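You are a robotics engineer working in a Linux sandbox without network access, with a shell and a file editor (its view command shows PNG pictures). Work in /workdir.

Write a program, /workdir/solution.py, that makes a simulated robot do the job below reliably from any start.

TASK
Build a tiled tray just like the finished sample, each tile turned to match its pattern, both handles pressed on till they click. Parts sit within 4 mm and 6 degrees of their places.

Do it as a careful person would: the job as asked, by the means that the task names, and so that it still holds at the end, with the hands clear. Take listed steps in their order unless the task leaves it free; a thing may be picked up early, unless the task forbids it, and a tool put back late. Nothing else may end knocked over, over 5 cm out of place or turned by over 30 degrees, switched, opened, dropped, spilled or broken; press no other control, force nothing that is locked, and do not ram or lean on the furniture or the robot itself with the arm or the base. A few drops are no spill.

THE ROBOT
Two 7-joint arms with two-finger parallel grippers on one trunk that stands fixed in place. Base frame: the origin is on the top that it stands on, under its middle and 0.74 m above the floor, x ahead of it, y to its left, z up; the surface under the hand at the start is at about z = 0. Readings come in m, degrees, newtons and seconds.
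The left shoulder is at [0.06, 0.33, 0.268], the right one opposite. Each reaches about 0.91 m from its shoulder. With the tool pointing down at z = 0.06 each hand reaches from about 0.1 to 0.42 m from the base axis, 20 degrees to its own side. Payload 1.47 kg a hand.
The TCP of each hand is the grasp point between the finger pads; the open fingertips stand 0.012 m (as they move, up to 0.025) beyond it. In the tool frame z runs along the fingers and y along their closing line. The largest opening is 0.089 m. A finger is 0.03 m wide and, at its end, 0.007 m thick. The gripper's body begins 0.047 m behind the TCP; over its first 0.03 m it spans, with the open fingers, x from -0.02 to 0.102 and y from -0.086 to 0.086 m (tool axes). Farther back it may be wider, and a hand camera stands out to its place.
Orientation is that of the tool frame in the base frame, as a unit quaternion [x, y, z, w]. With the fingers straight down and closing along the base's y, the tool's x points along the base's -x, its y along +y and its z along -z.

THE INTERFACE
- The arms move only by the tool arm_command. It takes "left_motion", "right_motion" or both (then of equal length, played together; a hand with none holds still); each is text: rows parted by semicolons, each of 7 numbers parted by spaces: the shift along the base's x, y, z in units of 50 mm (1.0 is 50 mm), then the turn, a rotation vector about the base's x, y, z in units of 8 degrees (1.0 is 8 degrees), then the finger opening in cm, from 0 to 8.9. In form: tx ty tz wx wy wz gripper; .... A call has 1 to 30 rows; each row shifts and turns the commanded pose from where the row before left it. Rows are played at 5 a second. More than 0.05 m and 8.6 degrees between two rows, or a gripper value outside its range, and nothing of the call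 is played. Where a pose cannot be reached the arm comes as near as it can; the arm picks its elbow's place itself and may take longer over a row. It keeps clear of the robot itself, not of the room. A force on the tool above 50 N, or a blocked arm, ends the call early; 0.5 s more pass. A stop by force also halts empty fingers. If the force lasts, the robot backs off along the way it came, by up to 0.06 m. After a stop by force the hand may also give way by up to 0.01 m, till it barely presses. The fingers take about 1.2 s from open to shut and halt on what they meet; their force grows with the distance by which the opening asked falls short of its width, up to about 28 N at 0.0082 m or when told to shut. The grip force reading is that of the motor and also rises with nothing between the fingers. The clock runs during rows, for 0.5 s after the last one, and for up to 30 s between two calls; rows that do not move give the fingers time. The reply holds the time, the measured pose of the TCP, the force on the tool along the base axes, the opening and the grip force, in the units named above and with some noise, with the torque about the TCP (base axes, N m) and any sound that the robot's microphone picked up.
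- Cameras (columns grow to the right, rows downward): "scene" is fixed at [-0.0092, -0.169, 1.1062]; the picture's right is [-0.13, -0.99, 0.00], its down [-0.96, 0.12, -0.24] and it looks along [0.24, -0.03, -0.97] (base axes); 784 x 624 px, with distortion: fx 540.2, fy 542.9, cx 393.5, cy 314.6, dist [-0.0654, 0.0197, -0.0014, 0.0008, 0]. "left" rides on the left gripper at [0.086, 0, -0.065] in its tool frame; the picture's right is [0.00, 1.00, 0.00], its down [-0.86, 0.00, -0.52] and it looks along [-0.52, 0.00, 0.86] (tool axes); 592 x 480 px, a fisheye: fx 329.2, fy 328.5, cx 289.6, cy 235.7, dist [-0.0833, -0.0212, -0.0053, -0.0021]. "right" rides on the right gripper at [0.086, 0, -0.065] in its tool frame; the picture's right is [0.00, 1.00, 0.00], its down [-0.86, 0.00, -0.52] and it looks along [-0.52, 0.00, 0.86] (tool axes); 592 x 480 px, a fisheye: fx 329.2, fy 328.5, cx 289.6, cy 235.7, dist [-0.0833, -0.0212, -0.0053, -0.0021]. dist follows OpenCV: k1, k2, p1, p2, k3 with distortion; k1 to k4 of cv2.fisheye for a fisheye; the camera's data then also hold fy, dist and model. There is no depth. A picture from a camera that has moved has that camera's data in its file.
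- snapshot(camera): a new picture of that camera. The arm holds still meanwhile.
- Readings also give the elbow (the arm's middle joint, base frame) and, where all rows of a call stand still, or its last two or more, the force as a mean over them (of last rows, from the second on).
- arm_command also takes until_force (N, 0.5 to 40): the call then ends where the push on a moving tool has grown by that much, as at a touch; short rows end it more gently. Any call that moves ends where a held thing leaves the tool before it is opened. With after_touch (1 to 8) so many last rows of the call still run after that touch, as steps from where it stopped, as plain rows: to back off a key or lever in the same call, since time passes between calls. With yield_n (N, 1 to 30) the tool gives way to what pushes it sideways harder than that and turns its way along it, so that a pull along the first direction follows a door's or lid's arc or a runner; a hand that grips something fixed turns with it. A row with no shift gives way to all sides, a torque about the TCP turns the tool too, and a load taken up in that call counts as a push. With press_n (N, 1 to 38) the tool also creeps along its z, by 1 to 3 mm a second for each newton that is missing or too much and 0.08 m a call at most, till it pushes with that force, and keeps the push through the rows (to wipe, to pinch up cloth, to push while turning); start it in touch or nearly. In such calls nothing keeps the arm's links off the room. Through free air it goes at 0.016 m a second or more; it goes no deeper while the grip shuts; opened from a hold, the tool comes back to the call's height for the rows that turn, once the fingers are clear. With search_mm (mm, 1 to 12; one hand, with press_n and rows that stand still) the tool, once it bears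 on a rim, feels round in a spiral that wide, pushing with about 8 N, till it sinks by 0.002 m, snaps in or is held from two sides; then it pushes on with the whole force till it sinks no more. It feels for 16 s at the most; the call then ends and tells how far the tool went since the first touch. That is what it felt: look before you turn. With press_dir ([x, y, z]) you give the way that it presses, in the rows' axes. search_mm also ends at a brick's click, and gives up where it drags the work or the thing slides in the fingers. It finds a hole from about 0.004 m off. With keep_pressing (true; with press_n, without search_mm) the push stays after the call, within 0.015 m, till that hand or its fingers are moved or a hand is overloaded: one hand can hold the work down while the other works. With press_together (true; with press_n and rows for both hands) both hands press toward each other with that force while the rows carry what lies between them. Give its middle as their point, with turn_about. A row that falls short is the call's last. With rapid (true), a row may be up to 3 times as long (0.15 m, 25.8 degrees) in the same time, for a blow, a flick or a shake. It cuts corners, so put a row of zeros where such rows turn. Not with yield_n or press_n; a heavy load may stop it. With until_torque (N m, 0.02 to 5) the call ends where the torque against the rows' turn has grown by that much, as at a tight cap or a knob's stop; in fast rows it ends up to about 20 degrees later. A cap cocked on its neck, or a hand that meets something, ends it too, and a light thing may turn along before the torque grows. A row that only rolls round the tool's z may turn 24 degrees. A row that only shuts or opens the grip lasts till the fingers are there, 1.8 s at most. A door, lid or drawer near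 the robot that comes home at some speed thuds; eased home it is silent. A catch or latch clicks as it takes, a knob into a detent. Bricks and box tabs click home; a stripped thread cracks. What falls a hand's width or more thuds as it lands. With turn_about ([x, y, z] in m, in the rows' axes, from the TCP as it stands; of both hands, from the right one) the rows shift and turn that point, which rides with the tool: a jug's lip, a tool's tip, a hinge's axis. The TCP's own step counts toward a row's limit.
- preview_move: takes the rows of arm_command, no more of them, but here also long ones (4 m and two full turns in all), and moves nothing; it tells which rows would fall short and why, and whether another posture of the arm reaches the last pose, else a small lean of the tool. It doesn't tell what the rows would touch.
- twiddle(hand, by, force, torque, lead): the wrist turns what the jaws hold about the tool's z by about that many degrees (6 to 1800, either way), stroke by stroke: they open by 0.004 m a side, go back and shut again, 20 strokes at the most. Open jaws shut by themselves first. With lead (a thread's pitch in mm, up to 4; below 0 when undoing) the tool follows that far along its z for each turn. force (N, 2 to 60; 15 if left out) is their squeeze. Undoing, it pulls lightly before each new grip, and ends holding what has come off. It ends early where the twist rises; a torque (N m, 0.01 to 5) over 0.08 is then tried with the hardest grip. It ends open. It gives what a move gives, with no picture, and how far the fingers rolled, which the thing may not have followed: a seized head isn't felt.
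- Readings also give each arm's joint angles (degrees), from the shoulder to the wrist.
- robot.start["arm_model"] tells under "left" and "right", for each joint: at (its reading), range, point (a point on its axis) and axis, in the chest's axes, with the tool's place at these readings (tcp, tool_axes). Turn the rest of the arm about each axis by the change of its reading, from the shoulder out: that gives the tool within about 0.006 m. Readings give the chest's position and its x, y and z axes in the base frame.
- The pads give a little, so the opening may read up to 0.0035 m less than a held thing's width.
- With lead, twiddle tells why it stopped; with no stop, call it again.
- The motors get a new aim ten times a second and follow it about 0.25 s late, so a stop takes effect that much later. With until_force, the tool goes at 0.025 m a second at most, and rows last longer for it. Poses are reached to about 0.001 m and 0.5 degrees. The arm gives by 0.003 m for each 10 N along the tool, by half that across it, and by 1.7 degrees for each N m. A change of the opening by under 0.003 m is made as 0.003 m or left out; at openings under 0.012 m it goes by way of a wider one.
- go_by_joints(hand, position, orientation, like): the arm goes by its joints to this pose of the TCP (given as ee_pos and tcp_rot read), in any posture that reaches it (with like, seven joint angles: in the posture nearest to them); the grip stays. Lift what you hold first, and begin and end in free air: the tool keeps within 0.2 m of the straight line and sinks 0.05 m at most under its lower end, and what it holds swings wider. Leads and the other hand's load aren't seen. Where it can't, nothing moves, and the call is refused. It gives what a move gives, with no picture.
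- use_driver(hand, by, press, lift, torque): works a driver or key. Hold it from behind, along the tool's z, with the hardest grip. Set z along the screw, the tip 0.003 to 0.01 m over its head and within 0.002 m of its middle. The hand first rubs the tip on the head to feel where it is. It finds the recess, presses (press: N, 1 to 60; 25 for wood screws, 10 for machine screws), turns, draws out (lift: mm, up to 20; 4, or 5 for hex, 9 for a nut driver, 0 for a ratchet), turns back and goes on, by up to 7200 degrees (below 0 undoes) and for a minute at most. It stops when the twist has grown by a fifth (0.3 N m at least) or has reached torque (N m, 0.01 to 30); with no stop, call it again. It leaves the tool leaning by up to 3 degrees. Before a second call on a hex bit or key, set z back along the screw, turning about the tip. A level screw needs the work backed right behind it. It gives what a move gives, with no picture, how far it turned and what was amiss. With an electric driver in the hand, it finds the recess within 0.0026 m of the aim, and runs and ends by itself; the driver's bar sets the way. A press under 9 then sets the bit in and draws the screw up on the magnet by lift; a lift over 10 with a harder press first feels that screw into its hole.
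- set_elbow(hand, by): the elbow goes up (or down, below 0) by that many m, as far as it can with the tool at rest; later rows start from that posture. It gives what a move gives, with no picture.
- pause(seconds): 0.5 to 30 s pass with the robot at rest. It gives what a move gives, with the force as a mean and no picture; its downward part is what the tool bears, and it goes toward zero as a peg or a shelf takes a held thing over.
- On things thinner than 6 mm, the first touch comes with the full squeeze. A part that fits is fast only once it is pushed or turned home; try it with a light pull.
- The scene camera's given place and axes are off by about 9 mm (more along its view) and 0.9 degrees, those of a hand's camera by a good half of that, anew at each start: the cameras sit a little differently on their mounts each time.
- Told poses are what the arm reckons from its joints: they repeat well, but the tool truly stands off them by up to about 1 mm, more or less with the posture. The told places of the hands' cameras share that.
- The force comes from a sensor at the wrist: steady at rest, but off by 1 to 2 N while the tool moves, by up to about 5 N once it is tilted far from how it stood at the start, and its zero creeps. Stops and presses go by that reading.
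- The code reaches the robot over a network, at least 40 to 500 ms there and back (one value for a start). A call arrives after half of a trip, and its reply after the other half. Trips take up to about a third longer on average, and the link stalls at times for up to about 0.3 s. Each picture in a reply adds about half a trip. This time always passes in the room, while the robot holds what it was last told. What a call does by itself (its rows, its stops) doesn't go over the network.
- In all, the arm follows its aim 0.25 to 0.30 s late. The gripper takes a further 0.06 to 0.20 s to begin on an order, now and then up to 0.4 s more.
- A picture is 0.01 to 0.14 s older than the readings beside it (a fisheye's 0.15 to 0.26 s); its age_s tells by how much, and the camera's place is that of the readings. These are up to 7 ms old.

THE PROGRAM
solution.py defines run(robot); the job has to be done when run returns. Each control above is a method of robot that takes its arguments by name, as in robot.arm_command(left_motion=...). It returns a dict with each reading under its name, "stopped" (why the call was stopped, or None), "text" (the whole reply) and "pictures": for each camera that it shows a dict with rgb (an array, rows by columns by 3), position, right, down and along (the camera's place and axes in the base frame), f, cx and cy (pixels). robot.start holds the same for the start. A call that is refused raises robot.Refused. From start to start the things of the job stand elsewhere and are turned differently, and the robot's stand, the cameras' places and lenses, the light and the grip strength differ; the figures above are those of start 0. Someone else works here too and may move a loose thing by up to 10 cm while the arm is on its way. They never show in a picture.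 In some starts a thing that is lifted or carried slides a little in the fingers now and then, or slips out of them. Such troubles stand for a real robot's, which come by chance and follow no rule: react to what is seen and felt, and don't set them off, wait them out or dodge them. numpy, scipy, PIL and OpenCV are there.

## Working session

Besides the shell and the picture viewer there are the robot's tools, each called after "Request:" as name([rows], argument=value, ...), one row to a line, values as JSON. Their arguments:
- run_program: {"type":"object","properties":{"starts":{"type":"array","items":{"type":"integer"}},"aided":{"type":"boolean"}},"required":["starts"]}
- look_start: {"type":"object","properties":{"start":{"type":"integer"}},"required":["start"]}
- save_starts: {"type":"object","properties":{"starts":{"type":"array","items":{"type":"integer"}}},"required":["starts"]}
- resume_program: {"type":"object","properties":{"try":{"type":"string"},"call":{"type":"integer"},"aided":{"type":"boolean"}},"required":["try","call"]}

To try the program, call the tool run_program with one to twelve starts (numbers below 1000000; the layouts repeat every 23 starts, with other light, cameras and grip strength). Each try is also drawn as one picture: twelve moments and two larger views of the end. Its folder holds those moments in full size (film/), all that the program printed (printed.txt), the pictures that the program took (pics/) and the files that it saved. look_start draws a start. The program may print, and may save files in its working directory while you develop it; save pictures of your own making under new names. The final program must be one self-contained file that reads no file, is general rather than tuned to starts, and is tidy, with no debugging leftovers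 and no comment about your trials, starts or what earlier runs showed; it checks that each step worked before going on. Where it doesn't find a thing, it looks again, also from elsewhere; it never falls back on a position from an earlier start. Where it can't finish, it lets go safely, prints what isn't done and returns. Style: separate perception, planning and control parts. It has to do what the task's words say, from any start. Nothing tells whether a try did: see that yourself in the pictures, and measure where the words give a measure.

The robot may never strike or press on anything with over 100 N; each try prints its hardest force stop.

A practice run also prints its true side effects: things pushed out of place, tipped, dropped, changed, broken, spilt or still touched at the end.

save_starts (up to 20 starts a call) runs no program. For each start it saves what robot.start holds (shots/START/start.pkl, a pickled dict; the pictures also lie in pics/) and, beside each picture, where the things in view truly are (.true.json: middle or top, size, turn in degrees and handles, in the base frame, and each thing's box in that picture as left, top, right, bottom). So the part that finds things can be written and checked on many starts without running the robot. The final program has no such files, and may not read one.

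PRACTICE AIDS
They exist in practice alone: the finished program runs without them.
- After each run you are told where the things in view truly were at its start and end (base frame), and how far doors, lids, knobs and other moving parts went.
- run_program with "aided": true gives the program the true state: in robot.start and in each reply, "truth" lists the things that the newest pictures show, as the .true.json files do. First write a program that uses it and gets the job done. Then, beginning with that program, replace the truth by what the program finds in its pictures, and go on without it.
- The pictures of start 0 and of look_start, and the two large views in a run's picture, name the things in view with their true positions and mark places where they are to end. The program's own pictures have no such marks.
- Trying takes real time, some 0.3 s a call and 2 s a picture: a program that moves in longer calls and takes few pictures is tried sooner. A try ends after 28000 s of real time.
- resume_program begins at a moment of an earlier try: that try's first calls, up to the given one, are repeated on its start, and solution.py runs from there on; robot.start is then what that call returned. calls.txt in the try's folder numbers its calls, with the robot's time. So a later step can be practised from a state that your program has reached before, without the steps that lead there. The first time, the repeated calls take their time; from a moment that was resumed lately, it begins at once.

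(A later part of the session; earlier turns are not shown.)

```bash
cd /workdir; cat src/e_plan.py src/f_hand.py
```

```text
# ======================================================================================
# Planning: the tray, the grips and free places
# ======================================================================================

LIFT = 0.055            # parts are carried this far above their places
TILE_PITCH = 0.0505     # along the finished tray
SPACED_PITCH = 0.064    # leaves room for the fingers between the tiles of a row
ROW_PITCH = 0.0512


def raised(placement, height):
    return shift(z=height) @ placement


class Slot:
    """A place for one part, in the frame of the tray's bottom. The part is first set down at its start."""

    def __init__(self, kind, place, start=None):
        self.kind, self.place, self.part = kind, place, None
        self.start = place if start is None else start

    def holds(self, placement):
        """Whether a part with that pose sits here, or on the way here from the start."""
        nearest = self.place.copy()
        nearest[0, 3] = np.clip(placement[0, 3], *sorted((self.start[0, 3], self.place[0, 3])))
        off = min(norm(apply(nearest @ half_turn, self.kind.corners) - apply(placement, self.kind.corners)).max()
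                  for half_turn in symmetries(self.kind))
        return off < (9 if self.kind is HANDLE else 5.5) * MM


def symmetries(kind):
    return [np.eye(4)] if kind in TILES else [np.eye(4), turn(Z, np.pi)]


def tile_slot(column, row):
    """The sample's pattern: blue borders face outward, and the two halves of the flower face each other."""
    if row and abs(column) > 1:
        kind, yaw = CORNER, np.arctan2(row, np.sign(column)) - np.pi / 4
    elif row or abs(column) > 1:
        kind, yaw = BORDER, np.arctan2(row, 0 if row else column)
    else:
        kind, yaw = FLOWER, np.arctan2(0, -column)
    return Slot(kind, *(flat_pose(column * pitch, row * ROW_PITCH, 9 * MM, yaw) for pitch in (TILE_PITCH, SPACED_PITCH)))


class Tray:
    """The tray's bottom and the slots on it."""

    def __init__(self, bottom):
        self.bottom = bottom
        self.long_rails = [Slot(LONG_RAIL, shift(0, side * 84.5 * MM, 10 * MM)) for side in (1, -1)]
        self.short_rails, self.handles = ([Slot(kind, flat_pose(side * 109.5 * MM, 0, height, np.pi / 2)) for side in (1, -1)]
                                          for kind, height in ((SHORT_RAIL, 10 * MM), (HANDLE, 60 * MM)))
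        self.rows = [[tile_slot(column, row) for column in (-1.5, -0.5, 0.5, 1.5)] for row in (1, -1, 0)]
        self.tiles = [slot for row in self.rows for slot in row]
        self.slots = self.long_rails + self.tiles + self.short_rails + self.handles

    def parts(self):
        return [self.bottom] + [slot.part for slot in self.slots if slot.part]

    def woodwork(self):
        return [part for part in self.parts() if "wood" in part.kind.colour]

    def move(self, change):
        for part in self.parts():
            part.pose = change @ part.pose

    def local(self, part):
        return inverse(self.bottom.pose) @ part.pose

    def row_end(self, row, outward):
        """How far a row's tiles reach toward one end of the tray."""
        return max((outward * apply(self.local(slot.part), slot.kind.corners)[:, 0]).max() for slot in row)


class Grip:
    """A way to hold a part: the tool's pose in the part's frame, and the width between the fingers."""

    def __init__(self, roll, yaw, pitch, along, tip_height, width, cost):
        self.pose = turn(X, roll) @ turn(Z, yaw) @ tool_pose((along, 0, tip_height), 0, pitch) @ shift(z=-fingertip(width))
        self.width, self.cost, self.roll, self.along = width, cost, roll, along


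SLANTS = (0, 14 * DEG, 24 * DEG)    # a slanting hand reaches nearer to its base and farther from it


@functools.lru_cache(None)
def grips_of(kind, slant):
    """Families of grips; in each, the same grip from deep to shallow.

    Rails and handles are best held with one end right under the camera, where it can be measured.
    """
    pitches = {slant, -slant}
    if kind in TILES:
        return [[Grip(0, yaw, pitch, 0, -depth * MM, kind.width, (7.5 - depth) / 2) for depth in (7.5, 6, 4.5, 3)]
                for yaw in np.arange(4) * np.pi / 2 for pitch in pitches]
    best, families = 0.092 - kind.length / 2, []
    rolls = np.array([0, 90, -90, 180] + [95, -95, 30, -30, 60, -60] * (kind is HANDLE)) * DEG
    for roll, yaw, pitch, aside in itertools.product(rolls, (0, np.pi), pitches, (0, -0.016, -0.032, -0.06, 0.016, 0.032, 0.06)):
        cost, upright = 40 * abs(aside), abs(np.sin(roll)) < 0.1
        if kind is not HANDLE:
            width, height = (kind.width, kind.height) if upright else (kind.height, kind.width)
            families.append([Grip(roll, yaw, pitch, best + aside, height / 2 - depth * MM, width, cost + (14 - depth) / 20)
                             for depth in (14, 8.5)])
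        elif upright or abs(aside) < 0.04:
            families.append([Grip(roll, yaw, pitch, np.clip(best + aside, -0.05, 0.05), -depth * MM, 11 * MM, cost + (9 - depth) / 3)
                             for depth in (9, 6, 4.3, 3)])
    return families


def squared(held):
    """A part in the tool frame as the shut fingers leave it: midway between them and square to them."""
    side = held.pose[:3, abs(held.pose[1, :3]).argmax()]
    placement = pose(rotvec=unit(np.cross(side * np.sign(side[1]), Y)) * np.arccos(min(abs(side[1]), 1))) @ held.pose
    placement[:3, 3] = held.pose[:3, 3] * (1, 0, 1)
    return Part(held.kind, placement)


def part_spheres(part):
    """Small spheres along a part's edges, for checking the way on which it is carried."""
    points = [apply(part.pose @ solid.frame, np.array(list(itertools.product(
        *(np.linspace(-half, half, int(half / 0.025) + 2) if half > 0.0075 else [0] for half in solid.half)))))
        for solid in part.kind.solids]
    return np.c_[np.vstack(points), np.full(sum(map(len, points)), 0.005)]


def suits_mounting(kind, grip):
    return kind in TILES or (grip.roll == 0 and kind.length / 2 + grip.along < 0.1)


def tool_tilt(tool):
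    return np.pi - tilt_of(tool)


def finger_room(tool, openings, boxes):
    """How far the fingers' ends stay from some boxes and from the bench."""
    spheres = moved_spheres(tool, np.vstack([finger_spheres(opening) for opening in openings]))
    return (np.minimum(box_gaps(spheres[:, :3], *boxes).min(-1), spheres[:, 2]) - spheres[:, 3]).min()


def pick_options(part, slant, grip_costs, others):
    """Ways to come down on a part with room for the fingers; grip_costs gives None for grips of no use."""
    boxes, options = boxes_of([other for other in others if other is not part]), []
    for family in grips_of(part.kind, slant):
        tilt = tool_tilt(part.pose @ family[0].pose)
        if tilt > 28 * DEG:
            continue
        for grip, (slack, squeeze) in itertools.product(family, ((0.012, 0), (0.007, 0.8))):
            tool = part.pose @ grip.pose
            if finger_room(tool, (grip.width, grip.width + slack), boxes) > 0 and grip_costs(grip) is not None:
                cramped = finger_room(raised(tool, 2 * MM), (grip.width + slack + 0.006,), boxes) < 0
                options.append(Reach([raised(tool, LIFT), tool], grip.cost + grip_costs(grip) + squeeze + cramped + 4 * tilt,
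                                     part=part, grip=grip, opening=grip.width + slack))
                break
    return options


def over_the_tray(tray, tool):
    """A tool pose shifted till its camera looks out over the tray's edges: from outside, shadows blur them."""
    camera = inverse(tray.bottom.pose) @ tool @ NOMINAL_MOUNT
    ahead = abs(np.cross(camera[:3, 0], Z))[:2]
    inside = np.array([BOARD.length, BOARD.width]) / 2 - 0.04 + 0.028 * ahead
    step = np.clip(camera[:2, 3], -inside, inside) - camera[:2, 3]
    return shift(*tray.bottom.pose[:3, :2] @ step) @ tool


def mount_options(tray, slot, held, width, others):
    """Ways to lower a held part, given with its pose in the tool frame, into a slot with room for the fingers.

    They begin with lookouts: a rail or a handle shows best beside the tray, and the tray from above it.
    """
    beside = shift(*0.035 * tray.bottom.pose[:3, :3] @ unit(slot.place[:3, 3] * (1, 1, 0)))
    options = []
    for half_turn in symmetries(slot.kind):
        place = slot.start @ half_turn
        tool = tray.bottom.pose @ place @ inverse(held.pose)
        across = slot.kind in TILES and abs(tool[:3, 1] @ tray.bottom.pose[:3, 0]) < 0.9
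        if not across and finger_room(tool, (width, width + 0.006), boxes_of(others)) > -0.3 * MM:
            above = raised(tool, LIFT)
            way = [over_the_tray(tray, above), above, tool]
            options.append(Reach(way, 0.0 if slot.kind in TILES else 1.5, place=place))
            if slot.kind not in TILES:
                options.append(Reach([beside @ above, *way], place=place))
    return options


class Pins:
    """Tool poses for a held rail or handle over its two pins, given the pose in which it is to sit on them.

    Places of its holes count from the tops of their pins, x pointing from the far pin to the one under the camera.
    """

    def __init__(self, seat, held):
        self.span, mouth, self.length = {LONG_RAIL: (0.219, -0.01, PIN_TOP), SHORT_RAIL: (0.169, 0.0, PIN_TOP - 0.01),
                                         HANDLE: (0.169, -0.04, PIN_TOP - 0.02)}[held.kind]
        hole = turn(Z, np.pi * (held.pose[0, 0] < 0)) @ shift(self.span / 2, 0, mouth)
        self.top, self.in_hole = seat @ hole @ shift(z=self.length), inverse(held.pose @ hole)

    def tool(self, near, far):
        return self.top @ pose(near, np.cross(X, near - far) / self.span) @ self.in_hole

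    def correct(self, near, far):
        """Takes it that the holes were level with the pins' tops when they seemed to be at these heights."""
        self.in_hole = pose(near * Z, Y * (far - near) / self.span) @ self.in_hole

    def heights(self, tool):
        """Of the near and the far hole."""
        return apply(inverse(self.top) @ tool @ inverse(self.in_hole), [(0, 0, 0), (-self.span, 0, 0)])[:, 2]


def spiral(count):
    """Level offsets that spread evenly outward from zero, each about 1.8 from its neighbours."""
    steps = np.arange(count)
    return np.sqrt(steps)[:, None] * np.c_[np.cos(2.4 * steps), np.sin(2.4 * steps), 0 * steps]


PASSING_SLACK = 0.02


def hands_apart(a, b, width):
    """Whether two hands can be on one part at once, with these poses in its frame."""
    hand = np.vstack([hand_spheres(width + PASSING_SLACK), finger_spheres(width + PASSING_SLACK)])
    return sphere_gaps(apply(a, hand[:, :3]), hand[:, 3], apply(b, hand[:, :3]), hand[:, 3]) > 0.008


def passing_options(held, grips, leftward, rack):
    """Ways to hold a part out in the air so that the other hand can take it with one of some grips; the best first."""
    giving, options = inverse(held.pose), []
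    for grip, end in itertools.product(grips, (1, -1)):
        across = unit((giving - grip.pose)[:3, 2] * (0, 1, 1)) * (1 if leftward else -1)
        level = np.eye(4)
        level[:3, :3] = end * X, across, np.cross(end * X, across)
        flatness = (level @ (giving + grip.pose))[2, 2] / 2
        if flatness > 0.1 or not hands_apart(giving, grip.pose, grip.width):
            continue
        for y, z in itertools.product((-0.1, -0.05, 0, 0.05), (0.1, 0.13, 0.17, 0.22)):
            meeting = shift(0.36, y, z) @ level
            given, taken = meeting @ giving, meeting @ grip.pose
            cost = grip.cost + flatness + 10 * z + 3 * abs(y) + 10 * max(y - rack.pose[1, 3], 0)
            options.append(Reach([given, given @ shift(z=-0.08)], cost, grip=grip, taking=[taken @ shift(z=-0.08), taken]))
    return sorted(options, key=lambda option: option.cost)


def set_down_options(held, width, base, area, others, bottom):
    """Ways to leave a held part on a free bit of the bench round an arm's base, with the hand nearly upright."""
    tool = min((Part(held.kind, turn(X, roll)).resting().pose @ inverse(held.pose) for roll in rolls_of(held.kind)), key=tool_tilt)
    hand = moved_spheres(tool, np.vstack([hand_spheres(width + 0.008), finger_spheres(width), finger_spheres(width + 0.008)]))
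    tool = raised(tool, max(0.8 * MM - (hand[:, 2] - hand[:, 3]).min(), 0))
    spine = np.linspace(-1, 1, 9)[:, None] * X * held.kind.length / 2
    boxes, options = boxes_of(others), []
    for radius, heading, yaw in itertools.product((0.3, 0.37, 0.44, 0.52, 0.6), np.arange(-110, 111, 10) * DEG, np.arange(8) * np.pi / 4):
        spot = flat_pose(*(base + radius * rotations(Z, heading) @ X), heading + yaw)
        points = apply(spot, spine)
        room = min(box_gaps(points, *boxes).min(), (points[:, :2] - area[0]).min(), (area[1] - points[:, :2]).min())
        if room > held.kind.width / 2 + 0.035:
            down = spot @ tool
            options.append(Reach([raised(down, LIFT), down],
                                 3 * abs(radius - 0.38) + 20 * max(0.09 - room, 0)
                                 + 20 * max(0.12 - box_gaps(points, *boxes_of([bottom])).min(), 0), spot=spot))
    return options


WORKING_POINTS = grid((-0.135, -0.07, 0, 0.07, 0.135), (-0.085, -0.04, 0.04, 0.085)).reshape(-1, 3)
TRAY_COVER = grid(np.linspace(-0.1175, 0.1175, 13), np.linspace(-0.0925, 0.0925, 11)).reshape(-1, 3)


def cramping(points, fixtures):
    """By how much the hand lacks room when it works at some points, for each leading index."""
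    points = points * (1, 1, 0)
    lacks = [0.06 - box_gaps(points + 0.09 * Z, *boxes_of(fixtures)).min(-1), 0.18 - norm(points)]
    lacks += [0.225 - norm(points - (0.06, y, 0)) for y in (0.33, -0.33)]
    return np.maximum(np.max(lacks, axis=(0, -1)), 0)


def in_the_way(placements, part, margin):
    """Whether a part is within a margin of the tray's bottom at any of some poses."""
    points = np.vstack([apply(placement, TRAY_COVER) for placement in placements])
    heights = part.corners()[:, 2]
    return min(box_gaps(points * (1, 1, 0) + height * Z, *boxes_of([part])).min()
               for height in np.linspace(heights.min(), heights.max(), 4)) < margin


def roomier_place(bottom, fixtures, rack, loose):
    """A pose nearby to slide the tray's bottom to and the loose parts in its way; None if it would not be worth it."""
    steps = np.array(list(itertools.product(np.arange(-9, 10) * 0.01, np.arange(-8, 9) * 0.015, np.arange(-8, 9) * 9 * DEG)))
    goals = np.array([shift(x, y) @ bottom.pose @ turn(Z, yaw) for x, y, yaw in steps])
    lacks = cramping(rotate(goals[:, None, :3, :3], WORKING_POINTS) + goals[:, None, :3, 3], fixtures)
    costs = 12 * lacks + norm(steps[:, :2]) + 0.12 * abs(steps[:, 2])
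    best, least = None, costs[len(costs) // 2] - 0.06
    for index in np.argsort(costs):
        if costs[index] >= least:
            break
        way = [blend(bottom.pose, goals[index], share) for share in (0.25, 0.5, 0.75, 1)]
        if not in_the_way(way, rack, 0.006) and not in_the_way(way[-1:], rack, 0.025):
            blockers = [part for part in loose if in_the_way(way, part, 0.008)]
            if costs[index] + 0.04 * len(blockers) < least:
                best, least = (goals[index], blockers), costs[index] + 0.04 * len(blockers)
    return best


# ======================================================================================
# Control: one hand
# ======================================================================================

WIDE_OPEN = 0.089


class Trouble(Exception):
    """A step did not work out."""


class Hand:
    """An arm with its gripper and camera."""

    def __init__(self, robot, side, readings):
        self.robot, self.side, self.readings = robot, side, readings
        self.arm = Arm(side, robot.start["arm_model"][side])
        self.camera = Camera()
        self.aim, self.opening = self.tool, WIDE_OPEN   # what the robot was last told
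        self.held, self.held_width = None, 0.0          # a Part, with its pose in the tool frame
        self.sounds = []

    def reading(self, name):
        return np.array(self.readings[f"{self.side}_{name}"], float)

    @property
    def tool(self):
        return pose(self.reading("ee_pos"), Rotation.from_quat(self.reading("tcp_rot")).as_rotvec())

    @property
    def posture(self):
        return self.reading("joint angles") * DEG

    @property
    def width(self):
        return float(self.reading("gripper_width"))

    def grips(self, width):
        return -5 * MM < self.width - width < 2 * MM

    def spheres(self):
        held = [part_spheres(self.held)] if self.held else []
        return np.vstack([hand_spheres(self.width), finger_spheres(self.width)] + held)

    def _take_in(self, reply, aims):
        """Notes a reply, and how far along its aims the tool got. Gives the reason if it was stopped."""
        self.readings.update(reply)
        self.sounds += [str(reply["heard"])] if reply.get("heard") else []
        self.aim = aims[-1]
        if "is now the measured one" in reply["text"]:
            self.aim = self.tool
        elif reply["stopped"]:
            passed = [blend(a, b, share) for a, b in zip(aims, aims[1:]) for share in np.linspace(0, 1, 21)]
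            self.aim = min(passed, key=lambda aim: norm(aim[:3, 3] - self.reading("ee_pos")))
        if self.held and not self.grips(self.held_width):
            lost, self.held = self.held, None
            raise Trouble(f"a {lost.kind.name} is not in the {self.side} hand")
        return reply["stopped"]

    def view_of(self, picture):
        return View(picture, self.camera, self.reading("ee_pos"), self.width)

    def look(self):
        return self.view_of(self.robot.snapshot(camera=self.side)["pictures"][self.side])

    def go(self, posture):
        """Goes straight in the joints to a posture. Tells whether the robot took the order."""
        goal = self.arm.tool_poses(posture)
        try:
            reply = self.robot.go_by_joints(hand=self.side, position=goal[:3, 3].tolist(), like=(posture / DEG).tolist(),
                                            orientation=Rotation.from_matrix(goal[:3, :3]).as_quat().tolist())
        except self.robot.Refused:
            return False
        if self._take_in(reply, [self.aim, goal]) or gap_between(self.tool, goal)[0] > 0.01:
            self.aim = self.tool
            raise Trouble(f"the {self.side} arm was stopped on its way: {reply['stopped']}")
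        return True

    def play(self, goals, step, **options):
        """Takes the tool straight from pose to pose in rows of a step's length. Gives the reason if it was stopped."""
        aims = [self.aim]
        for start, goal in zip([self.aim, *goals], goals):
            distance, angle = gap_between(start, goal)
            count = int(max(distance / step, angle / (350 * DEG * step))) + 1
            aims += [blend(start, goal, (row + 1) / count) for row in range(count)]
        for first in range(0, len(aims) - 1, 30):
            some = aims[first:first + 31]
            rows = [np.r_[(b - a)[:3, 3] / 0.05, rotvec_of(b @ inverse(a)) / (8 * DEG), self.opening * 100]
                    for a, b in zip(some, some[1:])]
            motion = ";".join(" ".join(f"{value:.5f}" for value in row) for row in rows)
            stopped = self._take_in(self.robot.arm_command(**{f"{self.side}_motion": motion}, **options), some)
            if stopped:
                return stopped
        return None

    def move(self, *goals, step=0.02):
        """Moves through free air."""
        if abs(goals[-1] - self.aim).max() < 1e-5:
            return
        if self.play(goals, step) or gap_between(self.tool, goals[-1])[0] > 3 * MM:
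            raise Trouble(f"the {self.side} hand does not get to where it should")

    def rise(self, height):
        self.play([raised(self.aim, min(height, 0.012)), raised(self.aim, height)], 0.02)

    def feel(self, goal, step, force):
        """Moves till the goal or till a touch. Gives the distance that is left."""
        way = unit((goal - self.aim)[:3, 3])
        self.play([goal], step, until_force=force)
        return (goal - self.tool)[:3, 3] @ way

    def open_to(self, opening):
        if abs(opening - self.opening) > MM:
            self.opening = opening
            self.play([self.aim], 0.02)

    def grasp(self, part, width):
        """Shuts on a part that lies between the fingers, which centres it and turns it square to them."""
        self.held, self.held_width = squared(Part(part.kind, inverse(self.tool) @ part.pose)), width
        self.open_to(max(width - 0.01, 0))

    def release(self, slack):
        """Opens a little. Gives the part as it was last held."""
        part, self.held = Part(self.held.kind, self.tool @ self.held.pose), None
        self.open_to(self.held_width + slack)
        return part
```

```bash
cd /workdir; cat src/g_cell.py
```

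```text
# ======================================================================================
# Control: both hands at the bench, and keeping track of what lies on it
# ======================================================================================

PART_COUNTS = {LONG_RAIL: 2, SHORT_RAIL: 2, HANDLE: 2, CORNER: 4, BORDER: 6, FLOWER: 2}
CALIBRATION_LOOKS = [(.08, 0, .15), (.1, -.1, .3), (0, -.07, .15), (-.08, 0, .15), (-.1, .1, .3), (0, .06, .18), (0, 0, .15),
                     (-.1, -.1, .26), (.1, .1, .26), (-.06, -.06, .16), (.06, .06, .16), (0, -.12, .22), (0, 0, .2)]
SURVEY_POINTS = [(.26, .02), (.4, .02), (.2, -.27), (.42, -.27), (.45, -.5), (.42, -.7), (.17, -.68), (.2, -.48)]


class Cell:
    """The two hands, and what is known of the bench and the parts on it."""

    def __init__(self, robot):
        readings = dict(robot.start)
        self.left, self.right = self.hands = [Hand(robot, side, readings) for side in ("left", "right")]
        self.first_views = {hand: hand.view_of(robot.start["pictures"][hand.side]) for hand in self.hands}
        self.active, self.parking, self.refused = None, {}, []
        self.fixtures, self.rack, self.area = [], None, None
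        self.tray, self.loose = None, []

    def other(self, hand):
        return self.left if hand is self.right else self.right

    def parts(self):
        """The low things on the bench."""
        return ([self.rack] if self.rack else []) + (self.tray.parts() if self.tray else []) + self.loose

    def scenery(self, view=None, hand=None):
        """All that may hide a thing, with what a hand carries."""
        carried = [Part(hand.held.kind, view.tool @ hand.held.pose)] if hand and hand.held else []
        return self.fixtures + [Part(PEDESTALS, np.eye(4))] + self.parts() + carried

    # ---- getting about

    def obstacles(self, hand):
        """What a hand has to keep clear of once it is given the bench."""
        other = self.other(hand)
        posture = self.parking_of(other) if other is self.active else other.posture
        return Obstacles(hand.arm, self.fixtures, self.parts(), other.arm.spheres(posture, other.spheres())[:2])

    def plan(self, hand, options, opening=None):
        """The best of some ways, for the hand as it is or, where the fingers' room is already checked, for an opening."""
        spheres = hand.spheres() if opening is None else hand_spheres(opening)
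        return best_reach(self.obstacles(hand), options, spheres, hand.posture)

    def travel_to(self, hand, posture):
        for _ in range(8):
            route = plan_route(self.obstacles(hand), hand.posture, posture, hand.spheres(), self.refused, bool(hand.held))
            if route is None:
                break
            while route and hand.go(route[0]):
                route.pop(0)
            if not route:
                return
            self.refused.append((hand.posture, route[0]))
        raise Trouble(f"no clear way for the {hand.side} arm")

    def parking_of(self, hand):
        """A posture that is up and out of the other hand's way."""
        if hand not in self.parking:
            outward = 1 if hand is self.left else -1
            options = [Reach([tool_pose(hand.arm.base + (0.3 * np.cos(heading), 0.3 * np.sin(heading), 0.3), heading + yaw)],
                             -2 * outward * heading)
                       for heading in outward * np.arange(0, 71, 10) * DEG for yaw in np.array([90, 180, 270]) * DEG]
            reach = best_reach(Obstacles(hand.arm, self.fixtures, [], (MAST[:, :3], MAST[:, 3])), options, hand_spheres(WIDE_OPEN))
            if reach is None:
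                raise Trouble(f"no place to park the {hand.side} hand")
            self.parking[hand] = reach.posture
        return self.parking[hand]

    def make_way_for(self, hand):
        if hand is not self.active:
            self.travel_to(self.other(hand), self.parking_of(self.other(hand)))
            self.active = hand

    def use(self, hand):
        """Gives the bench to a hand and makes its camera ready."""
        self.make_way_for(hand)
        if not hand.camera.calibrated:
            self.calibrate(hand)

    # ---- looking

    def look_at(self, hand, target, distance, unlike=()):
        """Takes a picture of a point from about that far, if it can from another side than some earlier views."""
        reach = self.plan(hand, viewing_options(target, distance, [yaw_of(view.tool) + np.pi for view in unlike]))
        if reach is None:
            raise Trouble(f"the {hand.side} hand cannot look at {np.round(target, 2)}")
        self.travel_to(hand, reach.posture)
        return hand.look()

    def find_rack(self):
        """Finds the twelve tiles, and by them the rack and the bench's fixtures."""
        for hand, view in self.first_views.items():
            hand.camera.white = bench_colour([view])
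        view = self.first_views[self.left]
        tiles = find_tiles(view, np.array([RACK_X, view.eye[1], TILE_ON_RACK]), 0.3)
        for attempt in range(8):
            middle = np.array([RACK_X, 0.3 - 0.1 * attempt, TILE_ON_RACK])
            if tiles:
                middle[1] = rack_middle(tiles)
                self.fixtures, self.rack = [Part(FIXTURES, shift(y=middle[1]))], Part(RACK, shift(y=middle[1]))
                self.area, self.loose = BENCH_TOP + (0, middle[1]), tiles
            if len(tiles) >= (12 if attempt < 3 else 10):
                return
            view = self.look_at(self.left, middle, 0.32, [view] if attempt else [])
            tiles = apart(find_tiles(view, middle, 0.3) + tiles, 0.04)
        raise Trouble(f"found {len(tiles)} of the twelve tiles")

    def calibrate(self, hand):
        """Looks at the tiles from all sides and from near and far, to find how the hand's camera sits."""
        tiles = [part for part in self.parts() if part.kind in TILES]
        centre = np.append(np.median([tile.pose[:2, 3] for tile in tiles], axis=0), TILE_ON_RACK)
        toward = (hand.arm.base - centre)[:2]
        centre[:2] += unit(toward) * np.clip(norm(toward) - 0.5, 0, 0.08)
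        views = []
        for x, y, distance in CALIBRATION_LOOKS:
            try:
                views.append(self.look_at(hand, centre + (x, y, 0), distance, views[-3:]))
            except Trouble:
                continue
            if len(views) >= 7:
                hand.camera.white = bench_colour(views + [self.first_views[hand]])
                hand.camera.calibrated = calibrate(hand.camera, views, centre)
                if hand.camera.calibrated:
                    return
        raise Trouble(f"could not calibrate the {hand.side} camera")

    def survey(self):
        """Looks the bench over and finds the tray and all parts anew. Looks from other sides while any is missing."""
        self.use(self.right)
        self.right.open_to(WIDE_OPEN)
        views = []
        for distance in (0.34, 0.28, 0.24):
            earlier, views = views, []
            for number, (x, y) in enumerate(SURVEY_POINTS):
                try:
                    views.append(self.look_at(self.right, apply(self.rack.pose, (x, y, 0)), distance, earlier[number:number + 1]))
                except Trouble:
                    continue
            missing = self.take_stock(views, earlier)
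            if not missing:
                return
        raise Trouble("could not find: " + ", ".join(missing))

    def take_stock(self, views, earlier):
        """Sorts what some pictures show into the tray's slots and the loose parts. Names what is missing."""
        self.loose = []
        if not self.find_tray(views):
            return [BOARD.name]
        tray = self.tray
        for slot in tray.tiles:
            slot.part = None
        for kind in (*RAILS, HANDLE):
            for part in find_shapes(views, kind, self.lacking(kind), self.area, self.scenery()):
                self.sort_in(part)
            for slot in tray.slots:
                if slot.kind is kind and self.lacking(kind):
                    slot.part = slot.part or self.part_in(slot, views)
        for tile in all_tiles(views + earlier, self.scenery()):
            self.sort_in(tile)
        return [kind.name for kind in PART_COUNTS if self.lacking(kind)]

    def lacking(self, kind):
        return max(PART_COUNTS[kind] - sum(part.kind is kind for part in self.parts()), 0)

    def sort_in(self, part):
        for slot in self.tray.slots:
            if slot.kind is part.kind and not slot.part and slot.holds(self.tray.local(part)):
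                slot.part = part
                return
        self.loose.append(part)

    def find_tray(self, views):
        """Finds the tray as it is built so far, wherever it stands."""
        if self.tray is None:
            bottoms = find_shapes(views, BOARD, 1, self.area, self.scenery())
            self.tray = Tray(bottoms[0]) if bottoms else None
            return bool(bottoms)
        if self.fit_tray(views):
            return True
        woodwork, others = self.tray.woodwork(), [part for part in self.scenery() if part not in self.tray.parts()]
        anchor, fits = woodwork[:2][-1], []
        for guess in footprint_guesses(views, Part(anchor.kind, shift(z=anchor.pose[2, 3])), self.area, others, 6):
            for half_turn in symmetries(anchor.kind):
                jump = guess.pose @ half_turn @ inverse(anchor.pose)
                change, match = fit_outlines(views, [Part(part.kind, jump @ part.pose) for part in woodwork], flat_doubt(4, 2.5), others)
                fits.append((match - 0.05 * abs(yaw_of(jump)), change @ jump))
        match, change = max(fits, key=lambda fit: fit[0], default=(0, None))
        if match > 0.6:
            self.tray.move(change)
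        return match > 0.6

    def follow_tray(self, hand, view=None):
        """Brings the tray's pose up to date from where the hand is."""
        if not self.fit_tray([view or hand.look()], hand):
            raise Trouble("the tray is no longer where it was")

    def fit_tray(self, views, hand=None):
        """Fits the tray where it is believed to be. Tells whether it is there."""
        bottom = self.tray.bottom.pose
        self.tray.move(flat_pose(*bottom[:2, 3], 8 * MM, yaw_of(bottom)) @ inverse(bottom))
        change, match = fit_outlines(views, self.tray.woodwork(), flat_doubt(2, 1), self.scenery(views[0], hand))
        if match > 0.6:
            self.tray.move(change)
        return match > 0.6

    def part_in(self, slot, views):
        """The part that the pictures show at a slot's start, or None."""
        expected = Part(slot.kind, self.tray.bottom.pose @ slot.start)
        doubt = Doubt((1.5, 1.5, 1.5), (1, 1, 2)) if slot.kind in TILES else Doubt((.5, .5, 2 if slot.kind is HANDLE else .3), (.2, .2, .2))
        part, match = fit_part(views, expected, doubt, [other for other in self.scenery() if other is not slot.part])
        return part if slot.holds(self.tray.local(part)) and match > good_match(slot.kind) else None

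    def measure_held(self, hand, view):
        """Finds how a part sits in the fingers. Tells how far it has slid, or None if it is not seen.

        Its depth shows poorly, so that is taken to be as gripped unless it clearly is not.
        """
        kind, frame = hand.held.kind, view.tool @ shift(z=fingertip(hand.held_width) - 0.005)
        usual = Doubt((2, 0.5, 1), (0.3, 1, 0.3), frame) if kind in TILES else Doubt((3, 0.5, 0.3), (0.5, 2, 0.3), frame)
        wide = Doubt((6, 0.5, 5), (2, 6, 0.5), frame)
        expected, others = Part(kind, view.tool @ hand.held.pose), self.scenery()
        free, free_match = fit_part([view], expected, wide, others)
        part, match = fit_part([view], expected, usual, others)
        slid = norm(free.corners() - expected.corners()).max()
        if free_match > good_match(kind) and (slid > (3 if kind in TILES else 14) * MM or match < 0.5):
            part = fit_part([view], free, wide, others)[0]
        elif match < (0.4 if kind in TILES else 0.5):       # a held tile often glares
            return None
        hand.held.pose = inverse(view.tool) @ part.pose
        return norm(part.corners() - expected.corners()).max()
```

```bash
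cd /workdir; cat src/h_build.py
```

```text
# ======================================================================================
# Control: the steps of the job
# ======================================================================================

FINGER_THICKNESS = 7 * MM
ROW_END = 99 * MM       # where the outer edge of a row is pushed to
MAX_STEPS, MAX_SETBACKS = 80, 25


class Builder:
    def __init__(self, cell):
        self.cell = cell
        self.chance = np.random.default_rng(0)
        self.fresh_setbacks = 0     # since a part was last mounted
        self.clicked = []

    def hands_for(self, kind):
        """The hands to try, the one nearer to the rack first for tiles."""
        cell = self.cell
        return [cell.left, cell.right] if kind in TILES and cell.rack.pose[1, 3] > 0.15 else [cell.right, cell.left]

    def plan(self, hand, options, opening):
        """The best of some ways; after setbacks, chance has a say so that the same one is not tried again and again."""
        for option in options:
            option.cost += self.chance.uniform(0, 0.6 * min(self.fresh_setbacks, 5))
        return self.cell.plan(hand, options, opening) if options else None

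    # ---- taking and leaving

    def plan_pick(self, hand, parts, slant, grip_costs):
        options = [option for part in parts for option in pick_options(part, slant, grip_costs, self.cell.parts())]
        return self.plan(hand, options, max((option.opening for option in options), default=0))

    def come_down(self, hand, goal):
        hand.move(raised(goal, LIFT - 0.012), raised(goal, 0.022))
        if all(hand.feel(goal, step, 3) > 2 * MM for step in (4 * MM, 2 * MM)):
            raise Trouble("the fingers met something on their way down")

    def pick(self, hand, reach):
        cell, part = self.cell, reach.part
        cell.use(hand)
        hand.open_to(reach.opening)
        cell.travel_to(hand, reach.posture)
        views = [hand.look()]
        seen, match = fit_loose(views, part, cell.scenery())
        if match < good_match(part.kind):
            seen, match = fit_loose([cell.look_at(hand, part.pose[:3, 3], 0.2, views)], part, cell.scenery())
            if match < good_match(part.kind):
                raise Trouble(f"a {part.kind.name} is no longer where it was")
            cell.travel_to(hand, reach.posture)
        part.pose = seen.pose
        self.come_down(hand, part.pose @ reach.grip.pose)
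        cell.loose.remove(part)
        hand.grasp(part, reach.grip.width)
        hand.rise(LIFT)

    def set_down(self, hand, taker, reserved=()):
        """Leaves the held part on a free bit of the bench, where a hand will easily take it."""
        cell = self.cell
        cell.make_way_for(hand)
        options = set_down_options(hand.held, hand.held_width, taker.arm.base, cell.area, [*cell.scenery(), *reserved], cell.tray.bottom)
        options.sort(key=lambda option: option.cost + 3 * norm(option.spot[:2, 3] - hand.tool[:2, 3]))
        batches = (options[first:first + 60] for first in range(0, len(options), 60))
        reach = next(filter(None, (self.plan(hand, batch, hand.held_width + 0.008) for batch in batches)), None)
        if reach is None:
            raise Trouble(f"no free place for a {hand.held.kind.name}")
        cell.travel_to(hand, reach.posture)
        hand.move(raised(reach.poses[1], 0.025))
        hand.feel(raised(reach.poses[1], -MM), 3 * MM, 5)
        cell.loose.append(hand.release(0.008))
        hand.move(hand.aim @ shift(z=-0.02), reach.poses[0])

    def pick_anyhow(self, parts):
        """Takes one of some parts with any hand and grip. Gives the hand."""
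        for slant, hand in itertools.product(SLANTS, self.hands_for(parts[0].kind)):
            reach = self.plan_pick(hand, parts, slant, lambda grip: 0.0)
            if reach:
                self.pick(hand, reach)
                self.cell.measure_held(hand, hand.look())
                return hand
        raise Trouble(f"no hand can take a {parts[0].kind.name}")

    def shift_aside(self, parts, reserved=()):
        """Moves one of some parts out of the way."""
        self.set_down(self.pick_anyhow(parts), self.hands_for(parts[0].kind)[0], reserved)

    def pass_on(self, giver, grips):
        """Hands the held part over in the air to the other hand, which takes it with one of some grips."""
        cell, taker, kind = self.cell, self.cell.other(giver), giver.held.kind
        for option in passing_options(giver.held, grips, giver is cell.right, cell.rack):
            giving = cell.plan(giver, [option])
            taking = giving and best_reach(
                Obstacles(taker.arm, cell.fixtures, cell.parts(), giver.arm.spheres(giving.posture, np.zeros((0, 4)))[:2]),
                [Reach(option.taking)], hand_spheres(option.grip.width + PASSING_SLACK), taker.posture)
            if taking:
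                break
        else:
            raise Trouble(f"a {kind.name} cannot be passed from hand to hand")
        cell.active = None
        cell.travel_to(giver, giving.posture)
        taker.open_to(option.grip.width + PASSING_SLACK)
        cell.travel_to(taker, taking.posture)
        try:
            part = Part(kind, giver.tool @ giver.held.pose)
            if taker.feel(part.pose @ option.grip.pose, 5 * MM, 6) > 4 * MM:
                raise Trouble("the fingers met something on their way to the other hand")
            taker.grasp(part, option.grip.width)
        finally:
            leaver = giver if taker.held else taker
            leaver.held = None
            leaver.open_to(leaver.width + PASSING_SLACK)
            leaver.move(leaver.aim @ shift(z=-0.08), step=0.01)
        cell.make_way_for(taker)

    def turn_upright(self, hand, grips):
        """Gets one of some grips on a held bar that lay on its side or its back, by way of the other hand."""
        held = hand.held
        between = [family[0] for family in grips_of(held.kind, 0) if abs(family[0].along) < 0.07
                   and round(abs(family[0].roll) / DEG) in (90, 180)
                   and any(hands_apart(family[0].pose, grip.pose, grip.width) for grip in grips)]
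        self.pass_on(hand, between)
        self.pass_on(self.cell.other(hand), grips)

    def slide_tray(self, goal):
        """Takes hold of a rail that sits on its pins and slides the tray over the bench."""
        cell, hand, tray = self.cell, self.cell.right, self.cell.tray
        cell.use(hand)
        options = [option for slot in tray.long_rails if slot.part for slant in SLANTS
                   for option in pick_options(slot.part, slant, lambda grip: 40 * abs(grip.along) - grip.cost, cell.parts())]
        for option in options:
            option.in_tray = inverse(tray.bottom.pose) @ option.poses[1]
            option.poses = [over_the_tray(tray, option.poses[0]), *option.poses, goal @ option.in_tray, raised(goal @ option.in_tray, LIFT)]
        reach = self.plan(hand, options, 0.028)
        if reach is None:
            raise Trouble("the tray cannot be slid to a roomier place")
        hand.open_to(reach.opening)
        cell.travel_to(hand, reach.posture)
        cell.follow_tray(hand)
        self.come_down(hand, tray.bottom.pose @ reach.in_tray)
        hand.open_to(0.006)
        if not hand.grips(reach.grip.width):
            raise Trouble("the tray's rail is not between the fingers")
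        start = hand.aim
        way = [blend(tray.bottom.pose, goal, share) @ inverse(tray.bottom.pose) @ start for share in (0.25, 0.5, 0.75, 1)]
        hand.play(way, 5 * MM, until_force=14)
        tray.move(hand.aim @ inverse(start))
        hand.open_to(0.022)
        hand.rise(LIFT)
        cell.follow_tray(hand, cell.look_at(hand, tray.bottom.pose[:3, 3], 0.22))

    # ---- filling a slot

    def fill(self, slot):
        """Fetches a part and mounts it. One that cannot be mounted as it lies is turned upright or shifted to a better place."""
        cell = self.cell
        parts = [part for part in cell.loose if part.kind is slot.kind]
        hands = self.hands_for(slot.kind)

        @functools.lru_cache(None)
        def mounting_cost(hand, grip):
            options = suits_mounting(slot.kind, grip) and mount_options(
                cell.tray, slot, Part(slot.kind, inverse(grip.pose)), grip.width, cell.parts())
            reach = options and best_reach(cell.obstacles(hand), options, hand_spheres(grip.width + 0.006))
            return reach.cost if reach else None

        for slant, hand in itertools.product(SLANTS, hands):
            reach = self.plan_pick(hand, parts, slant, functools.partial(mounting_cost, hand))
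            if reach:
                self.pick(hand, reach)
                return self.mount(hand, slot)
        for slant, hand in itertools.product(SLANTS, hands):
            grips = [family[0] for family in grips_of(slot.kind, slant) if mounting_cost(hand, family[0]) is not None]
            if not grips:
                continue
            holder = self.pick_anyhow(parts)
            if slot.kind in TILES or holder.held.pose[2, 2] < -0.85:
                self.set_down(holder, hand)
                self.fresh_setbacks += 0.5
                return
            self.turn_upright(holder, grips) if holder is hand else self.pass_on(holder, grips)
            return self.mount(hand, slot)
        raise Trouble(f"the place of a {slot.kind.name} cannot be reached")

    def mount(self, hand, slot):
        cell = self.cell
        reach = self.plan(hand, mount_options(cell.tray, slot, hand.held, hand.held_width, cell.parts()), hand.held_width + 0.006)
        if reach is None:
            raise Trouble(f"the {slot.kind.name} cannot be brought to its place")
        cell.travel_to(hand, reach.posture)
        (self.lay_tile if slot.kind in TILES else self.slip_on_pins)(hand, reach.place, reach.poses[:-2])
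        hand.release(0.006)
        slot.part = Part(slot.kind, cell.tray.bottom.pose @ slot.start)
        hand.rise(LIFT)
        hand.move(reach.poses[-3])
        views = [hand.look()]
        cell.follow_tray(hand, views[0])
        slot.part = cell.part_in(slot, views) or cell.part_in(slot, [cell.look_at(hand, slot.part.pose[:3, 3], 0.2, views)])
        if slot.part is None:
            raise Trouble(f"the {slot.kind.name} does not sit in its place")
        self.fresh_setbacks = 0

    def aim_for(self, hand, place, lookouts):
        """The tool's pose that puts the held part at a place in the tray. The first lookout shows it, the last the tray."""
        kind = hand.held.kind
        for lookout in lookouts:
            hand.move(lookout)
            view = hand.look()
            if lookout is lookouts[0]:
                slid = self.cell.measure_held(hand, view)
                if slid is None or slid > 14 * MM:
                    raise Trouble(f"the {kind.name} does not sit in the fingers as it should")
        self.cell.follow_tray(hand, view)
        return self.cell.tray.bottom.pose @ place @ inverse(hand.held.pose)

    def lay_tile(self, hand, place, lookouts):
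        """Lowers a tile. One that belongs at a rail goes down a little way from it and is slid up to it."""
        tray = self.cell.tray
        side = np.sign(np.round(place[1, 3], 2))
        hemmed_in = any(slot.part and abs(slot.start[0, 3] - place[0, 3]) < 0.03 for slot in tray.rows[2])
        run_up = 0 if hemmed_in else 3 * MM * side
        for spread in np.linspace(-0.4, 1.6, 8).clip(0) * MM:
            goal = raised(self.aim_for(hand, shift(y=self.chance.uniform(-spread, spread) - run_up) @ place, lookouts), 0.3 * MM)
            hand.move(raised(goal, LIFT - 0.012), raised(goal, 0.024))
            if hand.feel(goal, 3 * MM, 3) < 2.5 * MM:
                if run_up:
                    hand.play([shift(*tray.bottom.pose[:3, 1] * (run_up + 0.8 * MM * side)) @ goal], 2 * MM)
                return
            hand.move(raised(goal, LIFT - 0.012))
        raise Trouble(f"the {hand.held.kind.name} does not go down into its place")

    def touch_pins(self, hand, pins):
        """Touches the tops of the pins beside the holes, since the camera cannot tell how high the part's ends hang."""
        def aim(near, far):
            return pins.tool(np.array([0, 5.5, near]) * MM, np.array([0, 5.5, far]) * MM)

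        hand.move(raised(aim(0, 0), LIFT - pins.length - 0.008))
        for end, start, goal in ((0, (9, 26), (-8, 9)), (1, (5, 12), (5, -12))):
            hand.move(aim(*start), step=8 * MM)
            if not hand.play([aim(*goal)], 0.7 * MM, until_force=2):
                raise Trouble(f"the {hand.held.kind.name} finds no pin under it")
            pins.correct(*np.eye(2)[end] * pins.heights(hand.tool))
            hand.move(aim(*start), step=8 * MM)

    def find_pin(self, hand, pins, end, tries):
        """Dips one end of the held part at one place after another, till it sinks over its pin. Gives that try."""
        way_back = []
        for over, dipped in tries:
            hand.move(*way_back, pins.tool(*over), step=4 * MM)
            hand.feel(pins.tool(*dipped), 0.7 * MM, 2)
            height = pins.heights(hand.tool)[end]
            if height < -3 * MM:
                return dipped
            if height > 2.5 * MM:
                break
            way_back = [pins.tool(*over)]
        raise Trouble(f"the {hand.held.kind.name} does not find its pin")

    def slip_on_pins(self, hand, place, lookouts):
        """Lowers a rail or a handle over two pins: first the end under the camera, then the other, then both."""
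        pins = Pins(self.aim_for(hand, place, lookouts) @ hand.held.pose, hand.held)
        over, dipped, slope = 3.5 * MM * Z, -5.5 * MM * Z, 10 * MM * Z
        self.touch_pins(hand, pins)
        hand.move(pins.tool(over, over + slope), step=4 * MM)
        near, _ = self.find_pin(hand, pins, 0, [[(aside + height, aside + height + slope) for height in (over, dipped)]
                                                for aside in spiral(30) * 0.55 * MM])
        near, far = self.find_pin(hand, pins, 1, [[(near + aside * X, (near + aside) * (1, 1, 0) + height) for height in (over, dipped)]
                                                  for aside in spiral(24) * (0.25 * MM, 0.85 * MM, 0)])
        outward = 0.4 * MM * unrotate(pins.top[:3, :3], self.cell.tray.bottom.pose[:3, :3] @ unit(place[:3, 3] * (1, 1, 0)))
        for aside in np.vstack([np.zeros(3), outward + spiral(9) * 0.4 * MM]):
            seat = pins.tool(*((end + aside) * (1, 1, 0) - pins.length * Z for end in (near, far)))
            if aside.any():
                hand.move(raised(seat, min(left + 2 * MM, pins.length - 4 * MM)), step=2 * MM)
            left = hand.feel(seat, 1.5 * MM, 2.5)
            if left < 4 * MM:
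                return
        raise Trouble(f"the {hand.held.kind.name} does not go down on its pins")

    # ---- closing the rows

    def measure_tiles(self, hand):
        """Looks down on the tray and fits each tile in it."""
        cell, views, unseen = self.cell, [], self.cell.tray.tiles
        hand.open_to(WIDE_OPEN)
        while unseen and len(views) < 4:
            views.append(cell.look_at(hand, cell.tray.bottom.pose[:3, 3], 0.21, views))
            cell.follow_tray(hand, views[-1])
            fits = {slot: fit_part(views[-1:], slot.part, flat_doubt(4, 3), cell.scenery()) for slot in unseen}
            unseen = [slot for slot, (tile, match) in fits.items() if match < GOOD_TILE_MATCH or not slot.holds(cell.tray.local(tile))]
            for slot in set(fits) - set(unseen):
                slot.part.pose = fits[slot][0].pose
        if unseen:
            raise Trouble("a tile in the tray is not where it was")

    def push_row(self, hand, row, outward):
        """Pushes the end of a row inward with the back of the shut fingers."""
        cell, tray = self.cell, self.cell.tray
        edge = tray.row_end(row, outward)

        def poses(yaw):
            start, end = (tray.bottom.pose @ tool_pose((outward * (x + FINGER_THICKNESS), row[0].place[1, 3], 2 * MM + fingertip(0)), yaw)
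                          for x in (edge + 5 * MM, ROW_END))
            return [over_the_tray(tray, raised(start, LIFT)), raised(start, LIFT), start, end, raised(blend(end, start, 0.3), LIFT)]

        hand.open_to(0)
        reach = self.plan(hand, [Reach(poses(yaw), yaw=yaw) for yaw in (np.pi / 2, -np.pi / 2)], 0)
        if reach is None:
            raise Trouble("the end of a row cannot be reached")
        cell.travel_to(hand, reach.posture)
        cell.follow_tray(hand)
        _, _, start, end, _ = poses(reach.yaw)
        self.come_down(hand, start)
        hand.feel(end, 3 * MM, 5)
        front = outward * apply(inverse(tray.bottom.pose), hand.tool[:3, 3])[0] - FINGER_THICKNESS - 0.025
        for slot in sorted(row, key=lambda slot: -outward * slot.place[0, 3]):
            ahead = min(front - outward * tray.local(slot.part)[0, 3], 0)
            slot.part.pose = tray.bottom.pose @ shift(outward * ahead) @ tray.local(slot.part)
            front = outward * tray.local(slot.part)[0, 3] - 0.05
        clear = blend(hand.aim, start, 0.3)
        hand.move(clear, raised(clear, LIFT))

    def make_room(self, rail):
        """Pushes the rows of tiles out of a short rail's place."""
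        hand, tray, outward = self.cell.right, self.cell.tray, np.sign(rail.place[0, 3])
        self.cell.use(hand)
        for _ in range(4):
            self.measure_tiles(hand)
            rows = [row for row in tray.rows if tray.row_end(row, outward) > ROW_END + 1.8 * MM]
            if not rows:
                return
            for row in rows:
                self.push_row(hand, row, outward)
        raise Trouble("the rows of tiles do not close up")

    # ---- pressing a handle on

    def press_handle(self, slot):
        """Presses on the middle of a handle with the shut fingers, harder each time, till it clicks."""
        cell, hand = self.cell, self.cell.right

        def poses(yaw):
            home = cell.tray.bottom.pose @ slot.place @ tool_pose((0, 0, 5 * MM + fingertip(0)), yaw)
            return [over_the_tray(cell.tray, raised(home, 0.03)), raised(home, 0.03), home]

        cell.use(hand)
        hand.open_to(0)
        reach = self.plan(hand, [Reach(poses(yaw), yaw=yaw) for yaw in (np.pi / 2, -np.pi / 2)], 0)
        if reach is None:
            raise Trouble("a handle cannot be reached for pressing")
        cell.travel_to(hand, reach.posture)
        cell.follow_tray(hand)
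        _, above, home = poses(reach.yaw)
        hand.move(above, raised(home, 0.01))
        hand.sounds.clear()
        for force, step in ((30, 1.5 * MM), (40, 1.5 * MM), (40, 2.5 * MM)):
            hand.feel(raised(home, -0.025), step, force)
            hand.move(raised(home, 0.01), step=5 * MM)
            clicked = any(word in sound for sound in hand.sounds for word in ("snap", "click"))
            if clicked:
                break
        if clicked or hand.feel(raised(home, -4 * MM), 0.7 * MM, 2) < 4.7 * MM:
            self.clicked.append(slot)
        hand.move(above)
        if slot not in self.clicked:
            raise Trouble("a handle does not click on")

    # ---- the whole job

    def advance(self):
        """Does the next thing that the tray needs. Tells whether there was one."""
        cell, tray = self.cell, self.cell.tray
        empty = [slot for slot in tray.slots if slot.part is None]
        unpressed = [slot for slot in tray.handles if slot.part and slot not in self.clicked]
        if not empty and not unpressed:
            cell.use(cell.right)
            self.measure_tiles(cell.right)
            return False
        rails = sorted((slot for slot in tray.long_rails if slot.part is None), key=lambda slot: cramping(
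            apply(tray.bottom.pose @ slot.place, np.outer((-0.03, 0.03), X)), cell.fixtures))
        roomier = len(rails) < 2 and roomier_place(tray.bottom, cell.fixtures, cell.rack, cell.loose)
        strays = [part for part in cell.loose if in_the_way([tray.bottom.pose], part, 0.002 if roomier or rails else 0.024)]
        if strays:
            self.shift_aside(strays)
        elif roomier:
            goal, blockers = roomier
            way = [Part(BOARD, blend(tray.bottom.pose, goal, share)) for share in (0.25, 0.5, 0.75, 1)]
            self.shift_aside(blockers, way) if blockers else self.slide_tray(goal)
        elif rails:
            self.fill(rails[0])
        elif unpressed:
            self.press_handle(unpressed[0])
        else:
            if empty[0] in tray.short_rails:
                self.make_room(empty[0])
            self.fill(empty[0])
        return True

    def free_hand(self, hand):
        """Lifts a hand off whatever it is at, and sets down what it holds."""
        if hand.tool[2, 3] < 0.085 or (hand.tool[2, 3] < 0.13 and tool_tilt(hand.tool) < 30 * DEG):
            if not hand.held:
                hand.open_to(min(hand.width + 0.004, WIDE_OPEN))
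            hand.rise(max(0.09 - hand.tool[2, 3], 0.015))
        if hand.held:
            self.set_down(hand, hand)

    def recover(self):
        """Frees the hands and finds out how things stand."""
        for hand in self.cell.hands:
            self.free_hand(hand)
        if self.cell.tray is None:
            self.cell.find_rack()
        self.cell.survey()

    def build(self):
        """Works on till the tray is done, or till there have been too many steps or setbacks."""
        unsure, setbacks = True, 0
        for _ in range(MAX_STEPS):
            try:
                if unsure:
                    self.recover()
                    unsure = False
                if not self.advance():
                    return
            except Exception as trouble:
                print("Setback:", trouble)
                unsure, setbacks, self.fresh_setbacks = True, setbacks + 1, self.fresh_setbacks + 1
                if setbacks == MAX_SETBACKS:
                    return

    def withdraw(self):
        """Leaves both hands empty and up out of the way."""
        for hand in self.cell.hands:
            for _ in range(3):
                try:
                    self.free_hand(hand)
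                    self.cell.travel_to(hand, self.cell.parking_of(hand))
                    break
                except Trouble as trouble:
                    print("Setback:", trouble)

    def shortcomings(self):
        tray = self.cell.tray
        if tray is None:
            return ["the tray's bottom was not found, so nothing is built"]
        found = [f"a {slot.kind.name} is not mounted" for slot in tray.slots if not slot.part]
        found += ["a handle has not clicked on" for slot in tray.handles if slot.part and slot not in self.clicked]
        for slot in tray.tiles:
            distance, angle = gap_between(tray.local(slot.part), slot.place) if slot.part else (0, 0)
            if distance > 4 * MM or angle > 6 * DEG:
                found.append(f"a {slot.kind.name} is {distance / MM:.0f} mm and {angle / DEG:.0f} degrees off its place")
        return found


def run(robot):
    builder = Builder(Cell(robot))
    builder.build()
    builder.withdraw()
    print("\n".join(f"Not done: {text}" for text in builder.shortcomings()) or "The tray is finished.")
```

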